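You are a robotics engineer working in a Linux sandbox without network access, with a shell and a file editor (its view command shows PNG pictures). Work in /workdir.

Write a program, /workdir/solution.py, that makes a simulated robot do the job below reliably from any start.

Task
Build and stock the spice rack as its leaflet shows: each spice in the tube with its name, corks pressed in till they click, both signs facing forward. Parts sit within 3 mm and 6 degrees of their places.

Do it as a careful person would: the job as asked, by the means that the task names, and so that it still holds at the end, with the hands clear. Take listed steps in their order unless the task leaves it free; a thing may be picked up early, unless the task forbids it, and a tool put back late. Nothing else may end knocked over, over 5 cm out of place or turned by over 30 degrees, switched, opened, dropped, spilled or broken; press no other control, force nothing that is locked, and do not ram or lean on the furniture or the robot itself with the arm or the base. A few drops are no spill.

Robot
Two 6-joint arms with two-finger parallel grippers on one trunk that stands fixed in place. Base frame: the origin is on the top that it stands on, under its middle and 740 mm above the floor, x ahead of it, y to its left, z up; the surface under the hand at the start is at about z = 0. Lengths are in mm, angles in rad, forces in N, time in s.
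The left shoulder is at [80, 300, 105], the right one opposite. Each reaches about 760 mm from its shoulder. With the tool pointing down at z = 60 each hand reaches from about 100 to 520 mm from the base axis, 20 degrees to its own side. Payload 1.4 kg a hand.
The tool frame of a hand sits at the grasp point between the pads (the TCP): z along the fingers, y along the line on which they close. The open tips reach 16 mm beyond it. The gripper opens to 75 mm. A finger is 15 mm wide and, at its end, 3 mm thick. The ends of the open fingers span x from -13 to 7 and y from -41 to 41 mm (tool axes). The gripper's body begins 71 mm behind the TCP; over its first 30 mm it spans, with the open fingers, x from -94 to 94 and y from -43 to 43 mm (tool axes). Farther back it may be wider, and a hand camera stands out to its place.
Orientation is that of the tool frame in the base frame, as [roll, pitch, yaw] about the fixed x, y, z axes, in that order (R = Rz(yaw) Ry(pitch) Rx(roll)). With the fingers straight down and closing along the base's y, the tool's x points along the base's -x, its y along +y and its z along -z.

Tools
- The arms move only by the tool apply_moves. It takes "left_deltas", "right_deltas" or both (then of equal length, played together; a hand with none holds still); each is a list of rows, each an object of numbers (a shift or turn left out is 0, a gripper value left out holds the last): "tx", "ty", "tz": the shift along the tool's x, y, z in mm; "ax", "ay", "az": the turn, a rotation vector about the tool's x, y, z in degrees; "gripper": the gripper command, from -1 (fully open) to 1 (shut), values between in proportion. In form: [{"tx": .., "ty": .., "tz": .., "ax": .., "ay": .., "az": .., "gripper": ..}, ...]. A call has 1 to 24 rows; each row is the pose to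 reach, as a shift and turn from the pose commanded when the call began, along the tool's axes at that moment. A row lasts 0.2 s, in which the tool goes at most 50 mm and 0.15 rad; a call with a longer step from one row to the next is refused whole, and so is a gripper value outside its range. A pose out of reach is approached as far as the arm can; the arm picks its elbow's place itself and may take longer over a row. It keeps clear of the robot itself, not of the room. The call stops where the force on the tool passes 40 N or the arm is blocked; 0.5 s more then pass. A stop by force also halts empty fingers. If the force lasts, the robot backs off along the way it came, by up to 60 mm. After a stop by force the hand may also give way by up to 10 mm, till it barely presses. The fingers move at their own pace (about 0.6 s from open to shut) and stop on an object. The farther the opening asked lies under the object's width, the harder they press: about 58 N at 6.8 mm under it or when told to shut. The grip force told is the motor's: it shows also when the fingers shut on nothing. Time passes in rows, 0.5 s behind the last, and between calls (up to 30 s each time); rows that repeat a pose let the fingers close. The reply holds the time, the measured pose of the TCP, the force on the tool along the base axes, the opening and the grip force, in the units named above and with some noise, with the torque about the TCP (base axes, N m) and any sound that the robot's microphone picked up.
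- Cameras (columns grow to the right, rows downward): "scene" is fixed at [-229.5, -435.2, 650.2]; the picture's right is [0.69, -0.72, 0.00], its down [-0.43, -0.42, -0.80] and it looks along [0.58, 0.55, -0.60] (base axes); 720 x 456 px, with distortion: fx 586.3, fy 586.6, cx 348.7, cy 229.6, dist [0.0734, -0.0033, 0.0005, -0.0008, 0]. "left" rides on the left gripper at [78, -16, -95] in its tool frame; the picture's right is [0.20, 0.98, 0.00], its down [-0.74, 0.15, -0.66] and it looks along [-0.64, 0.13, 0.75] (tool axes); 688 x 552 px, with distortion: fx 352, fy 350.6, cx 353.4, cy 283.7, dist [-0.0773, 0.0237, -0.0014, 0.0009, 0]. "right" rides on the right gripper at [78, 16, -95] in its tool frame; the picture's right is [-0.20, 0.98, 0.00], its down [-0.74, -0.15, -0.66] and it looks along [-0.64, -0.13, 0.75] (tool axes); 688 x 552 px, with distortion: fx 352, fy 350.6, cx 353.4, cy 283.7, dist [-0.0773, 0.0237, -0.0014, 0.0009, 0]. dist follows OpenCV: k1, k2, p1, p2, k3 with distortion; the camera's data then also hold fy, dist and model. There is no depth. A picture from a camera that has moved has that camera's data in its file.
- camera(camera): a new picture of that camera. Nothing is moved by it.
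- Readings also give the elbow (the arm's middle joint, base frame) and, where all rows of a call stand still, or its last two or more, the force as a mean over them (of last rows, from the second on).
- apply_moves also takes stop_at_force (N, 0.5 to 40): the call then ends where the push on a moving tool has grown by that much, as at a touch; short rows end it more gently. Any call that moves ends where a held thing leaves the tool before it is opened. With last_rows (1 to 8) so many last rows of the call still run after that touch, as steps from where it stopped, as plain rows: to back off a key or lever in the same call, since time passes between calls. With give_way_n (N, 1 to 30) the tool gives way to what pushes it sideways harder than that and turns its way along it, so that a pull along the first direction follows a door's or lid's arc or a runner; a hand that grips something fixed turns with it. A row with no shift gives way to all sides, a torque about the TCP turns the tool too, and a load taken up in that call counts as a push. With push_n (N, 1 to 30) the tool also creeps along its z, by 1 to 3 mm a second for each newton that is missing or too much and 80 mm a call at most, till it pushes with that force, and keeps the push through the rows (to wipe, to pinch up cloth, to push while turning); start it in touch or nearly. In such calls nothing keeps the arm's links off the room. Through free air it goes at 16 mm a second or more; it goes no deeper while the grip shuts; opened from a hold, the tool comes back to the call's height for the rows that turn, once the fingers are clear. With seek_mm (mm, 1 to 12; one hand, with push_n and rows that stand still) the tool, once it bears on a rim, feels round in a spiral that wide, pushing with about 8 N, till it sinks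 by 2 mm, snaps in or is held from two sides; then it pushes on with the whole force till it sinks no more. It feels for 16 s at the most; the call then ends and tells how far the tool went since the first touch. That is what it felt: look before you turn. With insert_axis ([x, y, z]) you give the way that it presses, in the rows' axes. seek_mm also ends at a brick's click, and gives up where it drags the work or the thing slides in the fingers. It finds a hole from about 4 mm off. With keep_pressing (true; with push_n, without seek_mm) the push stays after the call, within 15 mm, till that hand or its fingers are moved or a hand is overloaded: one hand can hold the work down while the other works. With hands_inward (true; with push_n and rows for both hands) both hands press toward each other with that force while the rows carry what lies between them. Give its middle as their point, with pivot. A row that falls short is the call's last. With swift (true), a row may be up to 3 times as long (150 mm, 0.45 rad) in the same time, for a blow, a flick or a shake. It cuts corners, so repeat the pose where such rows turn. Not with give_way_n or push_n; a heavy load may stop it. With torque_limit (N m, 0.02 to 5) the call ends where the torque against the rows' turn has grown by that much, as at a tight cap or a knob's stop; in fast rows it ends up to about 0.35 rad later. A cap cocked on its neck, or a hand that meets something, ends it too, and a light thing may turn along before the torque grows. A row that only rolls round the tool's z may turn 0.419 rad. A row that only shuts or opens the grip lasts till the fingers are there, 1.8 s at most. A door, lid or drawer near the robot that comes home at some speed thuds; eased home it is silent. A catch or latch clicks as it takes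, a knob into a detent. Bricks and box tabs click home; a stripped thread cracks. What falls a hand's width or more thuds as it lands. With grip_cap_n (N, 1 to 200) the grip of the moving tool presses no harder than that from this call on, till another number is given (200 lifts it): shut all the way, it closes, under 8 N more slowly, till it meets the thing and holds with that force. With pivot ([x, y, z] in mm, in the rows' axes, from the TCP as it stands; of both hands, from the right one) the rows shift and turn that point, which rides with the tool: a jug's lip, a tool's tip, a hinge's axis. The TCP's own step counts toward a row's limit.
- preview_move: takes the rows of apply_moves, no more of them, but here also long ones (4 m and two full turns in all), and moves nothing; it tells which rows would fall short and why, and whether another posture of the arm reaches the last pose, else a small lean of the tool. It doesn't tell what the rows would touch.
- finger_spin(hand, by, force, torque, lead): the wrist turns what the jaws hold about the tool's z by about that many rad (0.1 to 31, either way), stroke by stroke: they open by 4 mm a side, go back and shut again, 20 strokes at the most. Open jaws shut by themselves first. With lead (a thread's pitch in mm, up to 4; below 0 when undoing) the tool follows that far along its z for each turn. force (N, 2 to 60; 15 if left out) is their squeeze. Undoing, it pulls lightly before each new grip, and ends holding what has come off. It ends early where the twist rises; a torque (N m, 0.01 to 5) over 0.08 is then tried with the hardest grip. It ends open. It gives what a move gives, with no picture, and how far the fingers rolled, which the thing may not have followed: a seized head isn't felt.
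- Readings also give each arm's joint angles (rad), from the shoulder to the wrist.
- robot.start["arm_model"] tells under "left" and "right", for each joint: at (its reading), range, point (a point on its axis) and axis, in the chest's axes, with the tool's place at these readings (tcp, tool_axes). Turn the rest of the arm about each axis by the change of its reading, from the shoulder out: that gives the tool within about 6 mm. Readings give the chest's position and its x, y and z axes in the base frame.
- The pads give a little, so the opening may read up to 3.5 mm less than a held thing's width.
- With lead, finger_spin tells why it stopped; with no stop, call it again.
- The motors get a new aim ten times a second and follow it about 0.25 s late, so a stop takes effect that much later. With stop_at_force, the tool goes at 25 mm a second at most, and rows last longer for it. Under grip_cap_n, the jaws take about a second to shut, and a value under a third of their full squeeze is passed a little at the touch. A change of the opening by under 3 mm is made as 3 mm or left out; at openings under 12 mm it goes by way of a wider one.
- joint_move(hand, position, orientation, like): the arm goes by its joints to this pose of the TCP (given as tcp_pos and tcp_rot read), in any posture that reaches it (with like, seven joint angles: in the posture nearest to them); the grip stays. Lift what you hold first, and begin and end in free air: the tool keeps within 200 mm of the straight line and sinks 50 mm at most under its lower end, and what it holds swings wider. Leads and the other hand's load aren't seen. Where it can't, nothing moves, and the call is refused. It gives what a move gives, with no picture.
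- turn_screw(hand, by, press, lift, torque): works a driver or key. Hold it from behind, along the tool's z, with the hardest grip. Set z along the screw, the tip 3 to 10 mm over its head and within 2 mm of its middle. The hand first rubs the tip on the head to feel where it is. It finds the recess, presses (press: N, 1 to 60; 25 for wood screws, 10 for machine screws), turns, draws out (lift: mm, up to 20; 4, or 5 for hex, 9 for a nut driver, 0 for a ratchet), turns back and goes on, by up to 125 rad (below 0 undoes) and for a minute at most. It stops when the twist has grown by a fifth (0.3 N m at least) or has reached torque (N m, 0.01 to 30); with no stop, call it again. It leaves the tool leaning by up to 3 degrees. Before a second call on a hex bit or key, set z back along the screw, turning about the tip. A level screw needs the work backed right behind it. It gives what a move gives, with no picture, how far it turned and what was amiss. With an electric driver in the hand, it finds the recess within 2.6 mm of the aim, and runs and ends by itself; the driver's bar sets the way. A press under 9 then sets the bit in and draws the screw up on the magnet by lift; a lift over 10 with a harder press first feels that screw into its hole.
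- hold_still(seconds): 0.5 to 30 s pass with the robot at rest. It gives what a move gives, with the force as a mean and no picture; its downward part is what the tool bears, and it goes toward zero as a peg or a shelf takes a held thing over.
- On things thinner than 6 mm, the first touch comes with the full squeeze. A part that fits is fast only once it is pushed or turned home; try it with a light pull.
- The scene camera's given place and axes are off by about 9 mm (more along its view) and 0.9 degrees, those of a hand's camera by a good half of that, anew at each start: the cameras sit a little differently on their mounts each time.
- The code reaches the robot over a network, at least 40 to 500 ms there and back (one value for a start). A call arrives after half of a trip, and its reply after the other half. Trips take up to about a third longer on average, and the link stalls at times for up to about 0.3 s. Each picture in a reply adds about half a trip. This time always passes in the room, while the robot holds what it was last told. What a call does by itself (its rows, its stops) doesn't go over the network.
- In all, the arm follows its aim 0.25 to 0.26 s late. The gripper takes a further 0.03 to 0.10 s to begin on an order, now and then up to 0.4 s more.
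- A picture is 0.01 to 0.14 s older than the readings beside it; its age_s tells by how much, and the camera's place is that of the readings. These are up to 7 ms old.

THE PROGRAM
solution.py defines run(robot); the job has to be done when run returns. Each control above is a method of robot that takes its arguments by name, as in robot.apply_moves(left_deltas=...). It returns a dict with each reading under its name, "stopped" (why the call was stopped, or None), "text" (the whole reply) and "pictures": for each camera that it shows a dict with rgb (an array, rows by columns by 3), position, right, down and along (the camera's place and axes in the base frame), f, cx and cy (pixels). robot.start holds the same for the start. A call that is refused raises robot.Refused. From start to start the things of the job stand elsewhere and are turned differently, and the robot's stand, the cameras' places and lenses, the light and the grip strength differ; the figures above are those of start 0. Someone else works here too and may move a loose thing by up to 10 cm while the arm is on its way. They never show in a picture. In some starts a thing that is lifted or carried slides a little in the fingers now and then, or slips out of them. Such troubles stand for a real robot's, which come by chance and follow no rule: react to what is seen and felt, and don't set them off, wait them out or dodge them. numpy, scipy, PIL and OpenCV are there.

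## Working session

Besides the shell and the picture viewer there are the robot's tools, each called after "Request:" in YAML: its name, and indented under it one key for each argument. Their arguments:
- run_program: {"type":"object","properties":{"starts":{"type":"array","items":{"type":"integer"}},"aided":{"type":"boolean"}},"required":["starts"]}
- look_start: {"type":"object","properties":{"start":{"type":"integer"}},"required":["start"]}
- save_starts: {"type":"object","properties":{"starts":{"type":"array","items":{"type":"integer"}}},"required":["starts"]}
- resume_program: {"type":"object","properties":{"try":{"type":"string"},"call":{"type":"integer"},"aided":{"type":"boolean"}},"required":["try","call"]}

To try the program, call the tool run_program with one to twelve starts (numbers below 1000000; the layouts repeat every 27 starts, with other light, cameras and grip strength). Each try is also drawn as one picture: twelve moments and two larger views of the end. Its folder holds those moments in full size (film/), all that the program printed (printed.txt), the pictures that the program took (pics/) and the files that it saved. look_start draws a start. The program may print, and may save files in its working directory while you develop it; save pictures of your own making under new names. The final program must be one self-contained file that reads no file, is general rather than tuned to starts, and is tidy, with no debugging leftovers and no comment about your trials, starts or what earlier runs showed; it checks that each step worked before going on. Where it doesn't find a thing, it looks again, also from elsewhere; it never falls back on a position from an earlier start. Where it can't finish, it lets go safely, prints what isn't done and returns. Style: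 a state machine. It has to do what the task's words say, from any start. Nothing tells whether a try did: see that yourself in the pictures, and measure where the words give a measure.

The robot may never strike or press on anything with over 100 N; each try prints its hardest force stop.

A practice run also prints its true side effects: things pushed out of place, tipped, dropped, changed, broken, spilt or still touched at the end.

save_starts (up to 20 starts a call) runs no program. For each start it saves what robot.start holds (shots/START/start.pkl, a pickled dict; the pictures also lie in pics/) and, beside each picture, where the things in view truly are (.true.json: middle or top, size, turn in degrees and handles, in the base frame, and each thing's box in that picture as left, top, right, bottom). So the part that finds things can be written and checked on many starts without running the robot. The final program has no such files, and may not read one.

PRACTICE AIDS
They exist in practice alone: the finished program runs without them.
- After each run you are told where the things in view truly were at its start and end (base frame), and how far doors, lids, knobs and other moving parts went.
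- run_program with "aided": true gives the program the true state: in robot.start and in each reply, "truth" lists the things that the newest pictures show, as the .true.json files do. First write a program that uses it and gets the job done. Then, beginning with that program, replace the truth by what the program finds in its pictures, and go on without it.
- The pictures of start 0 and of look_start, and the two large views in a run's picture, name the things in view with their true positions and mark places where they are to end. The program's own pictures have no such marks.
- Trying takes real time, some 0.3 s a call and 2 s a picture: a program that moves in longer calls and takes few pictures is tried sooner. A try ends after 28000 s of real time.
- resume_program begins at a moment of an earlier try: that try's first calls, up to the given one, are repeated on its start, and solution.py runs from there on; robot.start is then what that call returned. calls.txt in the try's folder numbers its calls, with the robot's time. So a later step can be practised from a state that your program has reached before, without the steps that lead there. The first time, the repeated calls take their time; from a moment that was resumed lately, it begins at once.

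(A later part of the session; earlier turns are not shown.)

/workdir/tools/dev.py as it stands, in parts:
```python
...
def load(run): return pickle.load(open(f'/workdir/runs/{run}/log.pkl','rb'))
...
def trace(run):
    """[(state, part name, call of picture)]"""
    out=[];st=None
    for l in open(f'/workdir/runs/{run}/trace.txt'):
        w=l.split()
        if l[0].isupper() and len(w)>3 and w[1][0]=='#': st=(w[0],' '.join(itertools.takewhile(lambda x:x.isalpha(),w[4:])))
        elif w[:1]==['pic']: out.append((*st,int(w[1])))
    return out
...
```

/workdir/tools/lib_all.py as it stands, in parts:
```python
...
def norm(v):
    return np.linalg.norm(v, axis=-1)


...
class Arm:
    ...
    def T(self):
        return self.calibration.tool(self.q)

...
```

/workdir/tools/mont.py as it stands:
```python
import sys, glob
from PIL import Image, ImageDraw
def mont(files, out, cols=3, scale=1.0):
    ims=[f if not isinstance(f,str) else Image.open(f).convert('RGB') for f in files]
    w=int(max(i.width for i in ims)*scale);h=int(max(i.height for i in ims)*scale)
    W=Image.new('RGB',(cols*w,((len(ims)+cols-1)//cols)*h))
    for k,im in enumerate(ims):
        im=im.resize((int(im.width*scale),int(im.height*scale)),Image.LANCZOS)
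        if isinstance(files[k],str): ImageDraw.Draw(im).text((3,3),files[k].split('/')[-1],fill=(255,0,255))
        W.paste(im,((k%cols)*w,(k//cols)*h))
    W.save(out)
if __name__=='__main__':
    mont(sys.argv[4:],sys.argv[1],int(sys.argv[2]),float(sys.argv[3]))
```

View /workdir/view/a.png

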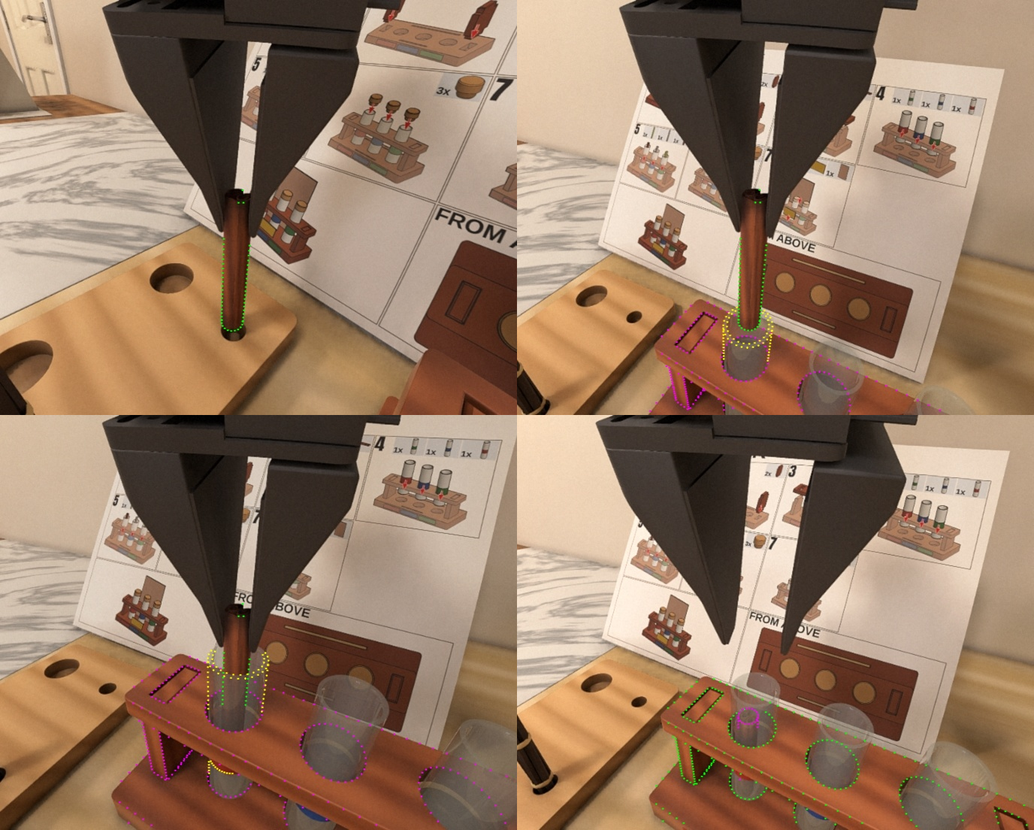

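```bash
cd /workdir && cat src/drop.py; for r in runs/038_*; do echo $r; grep EXP $r/trace.txt | cut -c1-170 | head -24; done | head -90; cat lib/20_hand.py | head -50
```

```text
def HOOK(job):
    job.wake();job.survey();B=job.bench;rng=np.random.default_rng(int(os.getcwd().split('start')[1]));rows=[]
    TN={'cinnamon':'long cinnamon bark','vanilla':'vanilla pod bundle','lemongrass':'lemongrass stalk'}
    def true(part):
        job.arm.snapshot();t=[t for t in ST['truth'] if t['name']==TN[part.name]]
        return (np.array(t[0]['centre']),t[0]['tilt']) if t else (None,None)
    n=0
    for part in B.step(5)[::-1]:
        try:
            if part.T is None or not job.begin(part,()): continue
            if not stands_upright(job.legs[0].place.T): continue
            job.reach();job.grasp();job.carry();arm,hold=job.arm,job.hold
            arm.settle(hold.tool(12),hold.foot(),1.0);job.sink(-15,6);arm.ease(arm.T,8,0.6);hold.T=shifted(hold.T,hold.height()*Z)
            while n<45:
                n+=1;h=rng.choice([16,26,34,42,42,50])+rng.uniform(-2,2);tilt=rng.choice([0,0,0,1.5]);a=rng.uniform(0,6.28)
                P=shifted(pose(turn(tilt*DEG*np.array([math.cos(a),math.sin(a),0]))@hold.T[:3,:3],hold.T[:3,3]),h*Z)@hold.grip.tool
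                arm.ease(P,8);c0,t0=true(part)
                arm.open_to(34);arm.wait();c1,t1=true(part)
                if c0 is None: break
                rows.append((part.name,h,tilt,c0,t0,c1,t1));pickle.dump(rows,open('drops.pkl','wb'))
                if c1 is None or t1>5: break
                hold.T=shifted(hold.T,(c1-c0)*[1,1,0])
                T=B.spot(arm.picture(),part,hold.T,(1.5,4))
                if T is not None: hold.T=shifted(hold.T,(T-hold.T)[:3,3]*[1,1,0])
                arm.ease(hold.tool(),8);arm.shut(200)
                if not hold.grip.fits(arm.gap): break
                hold.grip=hold.grip.as_taken(inv(hold.T)@arm.T)
            arm.open_to(34);job.carrying=False;part.T=hold.T;arm.slide(shifted(arm.T,50*Z))
        except Trouble as e: print(part.name,e);break
    print(len(rows),'drops');raise SystemExit
runs/038_start100
runs/038_start103
runs/038_start147
runs/038_start208
runs/038_start216
runs/038_start219
runs/038_start228
runs/038_start94

# ---------------------------------------------------------------------------------------------
# The shape of a hand, in tool axes
# ---------------------------------------------------------------------------------------------

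OPEN = 75.0


def prism(near, far, step=9.0):
    """Points all over a piece that runs between two rectangles, each given as (z, x0, x1, y0, y1)."""
    near, far = np.array(near, float), np.array(far, float)
    rings = []
    for z, x0, x1, y0, y1 in np.linspace(near, far, math.ceil(abs(far[0] - near[0]) / step) + 1):
        p = grid(*(np.linspace(a, b, math.ceil((b - a) / step) + 1) for a, b in ((x0, x1), (y0, y1))), [z])
        rings.append(p[np.isin(p[:, 0], (x0, x1)) | np.isin(p[:, 1], (y0, y1)) | (z == near[0])])
    return np.vstack(rings)


FINGER_PIECES = (prism((16, -8, 5.5, 0, 3), (-12, -31, 5.5, 0, 7.7), 7),
                 prism((-12, -31, 5.5, 0, 7.7), (-38, -55, 5.5, 0, 18.6), 13),
                 prism((-38, -55, 5.5, 0, 18.6), (-72, -94, 5.5, 0, 30), 18))
PALM_PIECES = (prism((-68, -94, 6, -48, 48), (-104, -94, 6, -48, 48), 18),
               prism((-104, -75, -13, -31, 31), (-170, -75, -13, -31, 31), 22))
CAMERA_PIECES = (prism((-78, 62, 100, -38, 8), (-125, 62, 112, -38, 8), 18),
                 prism((-105, 0, 62, -25, 5), (-130, 0, 62, -25, 5), 22))
PALM_SECTION = grid(np.linspace(-94, 100, 40), [0], [-67])
FINGER_LINES = {"tip": ((5.06, 3.0, 14.8), (5.27, 6.9, -7.9)), "flank": ((5.32, 9.0, -15.3), (5.39, 22.5, -47.7)),
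                "back": ((-13.2, -0.2, 7.5), (-50.5, 2.3, -33.4)), "end": ((3.9, 0.9, 16.0), (4.3, 2.1, 16.0))}


def finger_points(points, gap, side):
    return (np.asarray(points) + [0, gap / 2, 0]) * [1, side, 1]


def fingers(gap):
    return [finger_points(piece, gap, side) for piece in FINGER_PIECES for side in (-1, 1)]


@functools.cache
def hand_cloud(hand, gap):
    return np.vstack(fingers(gap) + list(PALM_PIECES) + [piece * [1, SIDE[hand], 1] for piece in CAMERA_PIECES])


def distance_from_rod(points, a, b):
    share = np.clip((points - a) @ (b - a) / ((b - a) @ (b - a)), 0, 1)
    return norm(points - a - share[:, None] * (b - a))


def berth(hand, q, gap, load=None):
    """About how much nearer a hand and its load may come to the arm's own foot and upper link, or to the post."""
```

```bash
cd /workdir && cat > /tmp/a.py <<'E'
from dev import *
R=[]
for f in sorted(glob.glob('/workdir/runs/038_*/drops.pkl')):
    r=pickle.load(open(f,'rb'));R+=r
    print(f.split('/')[-2],' '.join('%s%d/%.0f(%s):%s'%(x[0][0],x[1],x[2],x[4],'?' if x[5] is None else '%.0f'%norm((x[5]-x[3])[:2])+('F' if x[6]>5 else '')) for x in r))
E
tools/py /tmp/a.py; cat src/tilt.py
```

```text
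038_start100 l42/2(2):61F v35/0(0):0 v35/2(2):47F c43/0(1):340F
038_start103 l40/0(1):1 l43/2(1):0 l16/0(1):0 l41/0(1):1 l17/0(1):0 l25/0(1):48F v42/2(2):59F c51/0(1):82F
038_start147 l17/2(2):1 l51/0(0):0 l34/0(0):1 l26/0(0):0 l40/0(0):0 l40/2(1):52F v17/0(1):0 v32/0(0):0 v50/0(0):49F c35/2(1):49F
038_start208 l50/2(2):53F v17/0(0):0 v43/2(1):58F c42/0(0):0 c40/0(0):0 c43/0(0):1 c50/0(1):1 c16/2(1):1 c27/2(2):49F
038_start216 l50/2(2):59F v16/0(0):1 v15/0(1):1 v15/0(1):0 v26/0(0):0 v14/0(0):0 v43/0(0):1 v48/0(0):0 v14/0(1):0 v42/0(0):0 v25/0(0):0 v43/0(0):0 v49/2(2):267F c25/0(1):1 c40/2(2):50F
038_start219 l15/0(1):0 l32/2(2):53F v32/0(1):0 v15/0(1):0 v51/0(1):1 v40/0(1):1 v49/0(1):1 v27/0(0):0 v48/2(1):56F c24/2(1):1 c32/0(1):50F
038_start228 l41/0(1):0 l26/0(1):0 l51/0(1):0 l42/2(2):57F v32/0(0):0 v42/0(0):0 v43/0(0):1 v42/0(0):0 v25/0(0):0 v42/2(1):1 v15/0(0):1 v48/0(0):0 v24/0(0):0 v17/2(2):2 v42/0(0):1 v34/0(1):1 v50/0(0):0 v43/0(0):0 v34/0(0):0 v42/0(1):0 v15/0(0):0 v24/0(1):0 v14/0(0):0 v27/0(1):0 v26/2(2):50F c43/0(0):0 c43/0(0):0 c25/0(0):1 c34/2(1):57F
038_start94 l17/0(1):0 l33/0(1):50F v43/0(0):0 v15/2(2):49F c32/2(2):59F
TN={'cinnamon':'long cinnamon bark','vanilla':'vanilla pod bundle','lemongrass':'lemongrass stalk'}
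OUT=[];LAST={}
_note=Arm.note
def note(arm,reply):
    if reply.get('truth') is not None: LAST['truth']=reply['truth']
    return _note(arm,reply)
Arm.note=note
def tru(name):
    t=[t for t in LAST.get('truth',[]) if t['name']==TN[name]]
    return t[0] if t else None
def scan(job,tag,n=22):
    arm,hold,part=job.arm,job.hold,job.part
    rng=np.random.default_rng(len(OUT));T0=arm.calibration.tool(arm.aim-arm.bias);c=apply(hold.part_pose(),45*Z);rows=[]
    arm.wait();rows.append((arm.T,arm.q,tru(part.name)))
    for k in range(n):
        a=k*2.4;r=[0.5,1.5,0.7,1.7,1.2][k%5]*DEG
        R=turn(r*np.array([math.cos(a),math.sin(a),0]))
        arm.ease(pose(R@T0[:3,:3],c+R@(T0[:3,3]-c)),4,0.6);rows.append((arm.T,arm.q,tru(part.name)))
    arm.ease(T0)
    OUT.append(dict(tag=tag,name=part.name,rows=rows,T=hold.T,grips=list(GR),base=job.bench.base.T,cam=arm.calibration.camera(arm.q)));pickle.dump(OUT,open('tilt.pkl','wb'))
GR=[]
_lag=Job.look_at_grip
def look_at_grip(job):
    if job.part.kind.drop and not GR: GR.append(job.hold.grip.tool)
    p=_lag(job)
    if job.part.kind.drop: GR.append(job.hold.grip.tool)
    return p
Job.look_at_grip=look_at_grip
_take=Job.take
def take(job):
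    GR.clear();s=_take(job)
    if job.part.kind.drop: job.arm.ease(job.hold.tool(job.hold.rise));job.arm.snapshot();scan(job,'pick')
    return s
Job.take=take
_release=Job.release
def release(job):
    if job.part.kind.drop and job.part.put_in:
        scan(job,'place');job.arm.wait();a=tru(job.part.name);T=job.arm.T
        s=_release(job);job.arm.snapshot();LAST['truth']=ST['truth']
        OUT.append(dict(tag='drop',name=job.part.name,a=a,b=tru(job.part.name),T=T,base=[t for t in LAST['truth'] if t['name']=='rack base']));pickle.dump(OUT,open('tilt.pkl','wb'))
        return s
    return _release(job)
Job.release=release
_reach=Job.reach
def reach(job):
    if job.part.step>5 and job.away_from is None: raise Abort('spices done')
    return _reach(job)
Job.reach=reach
```

```bash
cd /workdir && cat tools/sp2.py; cat > tools/sp3.py <<'E'
import pickle,glob,sys,re
import numpy as np
np.set_printoptions(precision=2,suppress=True,linewidth=170)
TN={'cinnamon':('long cinnamon bark','red',-52),'vanilla':('vanilla pod bundle','blue',0),'lemongrass':('lemongrass stalk','green',52)}
vec=lambda l,k=0:np.array(re.findall(r'\[([^\]]*)\]',l)[k].split(),float)
R=[]
for run in sorted(sum((glob.glob(f'runs/{a}_start*') for a in sys.argv[1:]),[])):
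    name=None
    for l in open(run+'/trace.txt'):
        m=re.match(r'AIM #\d+ t\d+ r\d+ (\w+) ',l)
        if m: name=m[1] if m[1] in TN else None;pics=[];sw=[];lg=[]
        if not name: continue
        if l.startswith('   pic'): pics.append(int(l.split()[1]))
        if 'sway [' in l and 'tube_' not in l: sw.append(vec(l))
        if 'look_at_grip' in l: lg.append(vec(l))
        if 'sink 0' in l: sunk=vec(l)
        if 'pressed' in l:
            def tr(n):
                d=pickle.load(open(f'{run}/pd/{n:03d}.pkl','rb'));T={t['name']:t for t in d['truth']}
                return np.array(T[TN[name][0]]['centre'])-T[TN[name][1]+'-labelled tube']['centre'],d
            o,d=tr(pics[-1]);a=np.array(d['along'])[:2];T={t['name']:t for t in d['truth']}
            a=np.array(T[TN[name][0]]['centre'])[:2]-np.array(d['position'])[:2];a/=np.linalg.norm(a);F=np.array([a,[-a[1],a[0]]])
            R.append((name,*F@o[:2],*F@vec(l)[:2],*F@sw[-1][:2],*F@(sw[-1]-sw[-2])[:2],*lg[-1][:3]))
            print(run[9:],name[:3],np.array(R[-1][1:]).round(1));name=None
A=np.array([r[1:] for r in R]);N=np.array([r[0] for r in R])
for n in TN: print(n,A[N==n].mean(0),A[N==n].std(0))
for n in TN: A[N==n]-=A[N==n].mean(0)
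for k in (0,1):
    X=A[:,[2+k,4+k]];c=np.linalg.lstsq(X,A[:,k],rcond=None)[0];print(k,'sd',A[:,k].std(),'coef',c,'res',(A[:,k]-X@c).std())
E
python tools/sp3.py 040
```

```text
import pickle,glob,sys,re,os
import numpy as np
N={'cinnamon':('long cinnamon bark',-52),'vanilla':('vanilla pod bundle',0),'lemongrass':('lemongrass stalk',52)}
ALL={k:[] for k in N}
for run in sorted(sum((glob.glob(f'runs/{a}_start*') for a in sys.argv[1:]),[])):
    st=None;P={k:[] for k in N};pressed={}
    for l in open(run+'/trace.txt'):
        w=l.split()
        if l[0].isupper() and len(w)>4 and w[1][0]=='#': st=(w[0],w[4])
        if w[:1]==['pic'] and st and st[1] in N and st[0] in('AIM','CHECK'): P[st[1]].append((st[0],int(w[1])))
    o=run[5:]
    for k,v in P.items():
        rows=[]
        aims=[p for s,p in v if s=='AIM'];ch=[p for s,p in v if s=='CHECK']
        if len(aims)<3 or not ch: continue
        for pic in (aims[-2],aims[-1],ch[0]):
            d=pickle.load(open(f'{run}/pd/{pic:03d}.pkl','rb'));tr=d['truth'] or []
            b=[t for t in tr if t['name']=='rack base'];s=[t for t in tr if t['name']==N[k][0]]
            if not b or not s: rows.append([np.nan]*4);continue
            y=np.radians(b[0]['yaw']);seat=np.array(b[0]['centre'][:2])+N[k][1]*np.array([np.cos(y),np.sin(y)])
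            a=seat-[60,300];a/=np.hypot(*a);e=np.array(s[0]['centre'][:2])-seat
            rows.append([e@a,e@[-a[1],a[0]],s[0]['centre'][2],s[0]['tilt']])
        ALL[k].append(rows)
        o+=' | %s '%k[0]+' '.join('%.0f,%.0f/%.0f'%(r[0],r[1],r[3]) for r in rows)
    if os.environ.get('V'): print(o)
np.set_printoptions(precision=1,suppress=True)
for k,v in ALL.items():
    v=np.array(v);print(k,len(v),'mean',np.nanmean(v,0).tolist() and np.nanmean(v,0).ravel(),'\n   sd',np.nanstd(v,0).ravel(),'drop',np.nanmean(v[:,2]-v[:,1],0)[:2],np.nanstd(v[:,2]-v[:,1],0)[:2],'>3:',np.mean(np.hypot(v[:,2,0],v[:,2,1])>3).round(2))
start100 cin [-0.7 -1.2 -0.8 -0.6  0.4  0.5  0.1  0.1  0.1 -0.1 -0.2]
start100 van [ 0.   0.  -0.2 -0.1 -0.  -0.6  0.   0.   1.3 -0.2  0.2]
start100 lem [ 0.9  0.5  1.6 -0.   0.   0.4  0.3  0.1 -0.  -0.  -0. ]
start103 cin [-1.  -0.  -0.6 -0.2  0.9 -0.3  0.2  0.   0.  -0.  -0.3]
start103 van [ 0.   0.  -1.  -0.3 -0.1 -0.   0.1 -0.1  1.5 -0.2  0.2]
start103 lem [ 0.7  1.3  2.8  0.5 -0.3 -0.5 -0.2 -0.2 -0.6 -0.  -0.1]
start128 cin [-1.   0.2 -0.1  0.4  0.8 -0.2  0.1  0.1  0.3 -0.  -0.1]
start128 van [-1.1 -0.8 -1.3 -0.4  0.   0.8  0.1 -0.   1.4 -0.3  0.2]
start128 lem [-0.9 -1.1  1.3 -0.8 -0.6 -0.6 -0.2  0.1 -0.1  0.  -0.1]
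start138 cin [-0.5 -0.8 -0.5 -0.8 -0.1 -0.7 -0.2  0.  -0.  -0.1 -0.1]
start138 van [ 1.  -0.3 -1.1  0.2  0.3 -0.5  0.1 -0.   1.4 -0.1 -0.1]
start138 lem [-1.   0.3  0.5  0.6  0.4 -0.5  0.3 -0.1  0.2  0.1 -0.2]
start141 cin [ 0.   0.   0.1  0.3 -0.2 -0.5 -0.   0.1  0.  -0.1 -0.1]
start141 van [ 0.   0.  -1.4  0.5  0.4 -0.1  0.   0.1  1.5 -0.1 -0.2]
start141 lem [-0.9  1.1  2.2  1.  -0.5 -0.6 -0.4  0.  -1.2  0.1 -0.5]
start149 cin [-0.2 -1.  -0.6 -0.5 -0.5 -0.1 -0.3  0.1  0.3 -0.  -0.3]
start149 van [ 0.   0.  -0.9  0.5  0.1 -0.7 -0.1  0.   1.4 -0.1  0.3]
start149 lem [-0.2  2.   0.4  2.1  0.1 -0.5  0.  -0.1  0.   0.1 -0.1]
start153 cin [-1.3 -0.5  1.1 -0.3  0.6 -0.2 -0.1  0.  -0.9  0.  -0.5]
start153 van [ 0.   0.  -0.7 -0.4  0.9  0.2  0.2  0.1  1.1 -0.1  0.1]
start153 lem [ 0.   0.   1.6 -0.1  0.5 -0.5  0.2 -0.2 -0.1 -0.1 -0.2]
start216 cin [ 1.   0.3 -0.6  0.4  0.1 -0.1  0.   0.3  0.4  0.1 -0.3]
start216 van [ 3.1  0.6  0.6  0.8  0.7 -1.   0.1 -0.   0.2  0.2 -0.3]
start216 lem [ 0.9  0.5  2.   0.2 -0.2 -0.3 -0.1  0.1  0.   0.  -0. ]
start219 cin [-1.4 -0.3 -0.1 -0.   0.1 -0.1 -0.   0.1 -0.3 -0.1 -0.1]
start219 van [ 0.   0.   0.5  0.3  0.2  0.   0.1  0.1  1.2 -0.1  0.1]
start219 lem [-1.7  1.5  0.5  1.6 -0.1  0.1  0.   0.1  0.1  0.  -0.2]
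start228 cin [-0.9 -0.4  0.9 -0.7 -0.9  0.6 -0.1  0.2 -1.1  0.1 -0.6]
start228 van [-1.3  0.5 -0.9  0.8 -0.7  0.8  0.2  0.3  1.2  0.   0. ]
start228 lem [ 0.   0.   1.5 -0.  -0.5 -0.2 -0.1 -0.1  0.  -0.  -0. ]
start230 cin [-0.8  1.1 -0.6  1.2  0.7 -0.6 -0.  -0.2  0.  -0.1 -0.2]
start230 van [-0.3 -2.  -1.2 -1.  -0.1 -0.8 -0.1 -0.1  1.1 -0.   0.2]
start230 lem [ 0.   0.   1.4  0.1 -0.4  0.8 -0.2  0.1 -0.   0.1  0. ]
start97 cin [-2.2  0.3 -0.2  0.6  0.7 -0.1  0.1  0.  -0.9 -0.1 -0.1]
start97 van [-1.3 -0.6  0.4  0.2  0.3 -0.3  0.1 -0.1  0.   0.1 -0.2]
start97 lem [ 0.9 -0.3  1.5 -0.2 -0.2 -0.3 -0.3 -0.2 -0.  -0.   0.1]
cinnamon [-0.76 -0.21 -0.17 -0.02  0.2  -0.14 -0.02  0.08 -0.18 -0.03 -0.24] [0.76 0.63 0.57 0.58 0.54 0.36 0.14 0.12 0.49 0.07 0.16]
vanilla [ 0.   -0.22 -0.6   0.08  0.17 -0.19  0.07  0.02  1.11 -0.07  0.04] [1.13 0.65 0.7  0.52 0.4  0.56 0.09 0.11 0.47 0.13 0.19]
lemongrass [-0.1   0.47  1.43  0.41 -0.14 -0.23 -0.05 -0.03 -0.14  0.03 -0.11] [0.81 0.83 0.69 0.8  0.34 0.41 0.21 0.12 0.37 0.06 0.15]
0 sd 0.9157156458329868 coef [0.37 0.21] res 0.8814296694478737
1 sd 0.7076512790474487 coef [0.99 0.08] res 0.30921043030627227
```

```bash
cd /workdir && cat > /tmp/a.py <<'E'
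import pickle,glob,re
import numpy as np
TN={'cinnamon':('long cinnamon bark','red',-52),'vanilla':('vanilla pod bundle','blue',0),'lemongrass':('lemongrass stalk','green',52)}
for run in sorted(glob.glob('runs/040_start*')):
    fs=sorted(glob.glob(run+'/pd/*.pkl'),key=lambda f:int(f.split('/')[-1][:-4]));D=[pickle.load(open(f,'rb'))['truth'] or [] for f in fs]
    o=run[9:]
    for k,(n,c,x) in TN.items():
        seq=[]
        for tr in D:
            T={t['name']:t for t in tr}
            if n in T and c+'-labelled tube' in T and T[n]['centre'][2] in (54,56):
                e=tuple(int(v) for v in np.array(T[n]['centre'][:2])-T[c+'-labelled tube']['centre'][:2])
                if not seq or seq[-1]!=e: seq.append(e)
        o+=' | '+' '.join('%d,%d'%e for e in (seq if len(seq)<4 else seq[:1]+seq[-2:]))
    print(o)
E
python /tmp/a.py; for r in 149 219; do L=$(grep -n "AIM.*lemongrass" runs/040_start$r/trace.txt | head -1 | cut -d: -f1); sed -n "$L,+20p" runs/040_start$r/trace.txt | grep -v tube_sway | cut -c1-130; done
```

```text
start100 | 0,0 | -1,0 0,0 | 0,0 -1,0
start103 | -1,0 0,0 -1,0 | -1,1 -2,1 -1,0 | 0,1 0,1 0,0
start128 | -1,0 -1,1 -1,0 | -1,0 0,-1 0,0 | -1,-1 0,-1 -1,-1
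start138 | 0,-1 | 1,-1 0,-1 | 0,0 -1,1 -1,0
start141 | 0,0 -1,1 | 0,0 | -2,1
start149 | 0,-1 | 0,0 | -1,2 -1,3 -1,2
start153 | -1,-1 | 0,0 -1,-1 | 0,0
start216 | 1,0 | 3,-1 | 1,0
start219 | -1,-1 -1,0 -1,-1 | 1,-1 0,-1 1,0 | -2,2
start228 | -1,0 | -2,1 | 0,0 1,-1
start230 | -1,1 | 0,-2 | 0,0
start97 | -2,-1 -3,-1 -2,-1 | -1,-1 | 1,0 2,0
AIM #367 t1114 r1162 lemongrass 0
   pic 368
    look_at_grip sup 0.78 n  54 [-0.2 -0.1 -0.2  0.   0.  -0. ] w2.5
    locate_holder sup 0.85 n 246 [-0.4  0.   0.6 -0.  -0.   0.2] w2.5
   sway [ 0.1 -0.5 -0. ]
   pic 372
    look_at_grip sup 0.83 n  54 [ 0.1  0.1 -0.5 -0.   0.   0. ] w2.5
    locate_holder sup 0.85 n 228 [-0.1  1.1  0.7 -0.  -0.   0.4] w2.5
   sway [ 0.1 -0.4 -0. ]
   sink 54.0 True [ 2.1 -0.  53.7  0.1  0.  -0. ] [2.1 0.4]
   sink 0 True [ 1.   0.4 -0.6 -0.   0.1 -0. ] [2.1 0.4]
   pic 385
    look_at_grip sup 0.72 n  25 [ 0.   0.1 -0.1 -0.   0.   0. ] w2.5
    locate_holder sup 0.78 n 310 [-0.3  0.1  0.7 -0.1 -0.   0.1] w2.5
   sway [ 0.1 -0.5  0. ]
   pressed [ 0.6  2.1 -0.2  0.1  0.   0.1]
RELEASE #385 t1196 r1207 lemongrass
CHECK #387 t1200 r1208 lemongrass
AIM #372 t1121 r1158 lemongrass 0
   pic 373
    look_at_grip sup 0.81 n  52 [-0.1 -0.  -0.2  0.  -0.  -0. ] w2.5
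    locate_holder sup 0.82 n 351 [-0.1  0.5  0.6 -0.  -0.1  0.1] w2.5
   sway [-0.1  0.   0. ]
   pic 377
    look_at_grip sup 0.87 n  53 [-0.   0.1 -0.4  0.   0.  -0. ] w2.5
    locate_holder sup 0.82 n 360 [-0.1  0.1  0.6 -0.  -0.1  0. ] w2.5
   sway [-0.1  0.   0. ]
   sink 54.0 True [ 1.8  0.6 54.1 -0.2  0.   0.2] [2.1 0.3]
   sink 0 True [ 1.6  1.3  1.  -0.   0.   0. ] [2.1 0.3]
   pic 391
    look_at_grip sup 0.79 n  24 [ 0.1  0.  -0.2 -0.   0.   0. ] w2.5
    locate_holder sup 0.73 n 451 [-0.4 -0.6  1.  -0.  -0.  -0.1] w2.5
   sway [-0.1  0.1  0. ]
   pressed [-0.   1.7 -0.3  0.1  0.2  0.1]
RELEASE #391 t1207 r1200 lemongrass
CHECK #393 t1211 r1201 lemongrass
```

```bash
cd /workdir; ls lib tools; wc -l lib/*
```

```text
lib:
10_geometry.py
20_hand.py
30_shapes.py
40_vision.py
50_calibrate.py
60_parts.py
65_find.py
70_arm.py
75_bench.py
80_plan.py
90_job.py

tools:
align.py
bal.py
bare.py
build.sh
calcheck.py
caleval.py
calsum.py
clut.py
corkfit.py
corkstat.py
design.py
det1.py
det2.py
dev.py
dims.py
ed.py
f.py
find1.py
find2.py
fing.py
fitk.py
free.py
g.py
hb3.py
hb4.py
hb5.py
hdr.py
hdr2.py
hdr3.py
hdr4.py
hp.py
kin0.py
learn.py
lev.py
lg.py
lh.py
lib_all.py
mk.py
mkexp.py
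mont.py
par
pecks.py
plans.py
py
rimfit.py
selfc.py
sfm.py
sheet.py
sit.py
sol_037.py
sp.py
sp2.py
sp3.py
sp4.py
sp5.py
sp6.py
stiff.py
surv.py
tints.py
tr.py
weak.py
zoom.py
   220 lib/10_geometry.py
    68 lib/20_hand.py
   149 lib/30_shapes.py
   219 lib/40_vision.py
   195 lib/50_calibrate.py
   236 lib/60_parts.py
   193 lib/65_find.py
   193 lib/70_arm.py
   313 lib/75_bench.py
   435 lib/80_plan.py
   605 lib/90_job.py
  2826 total
```

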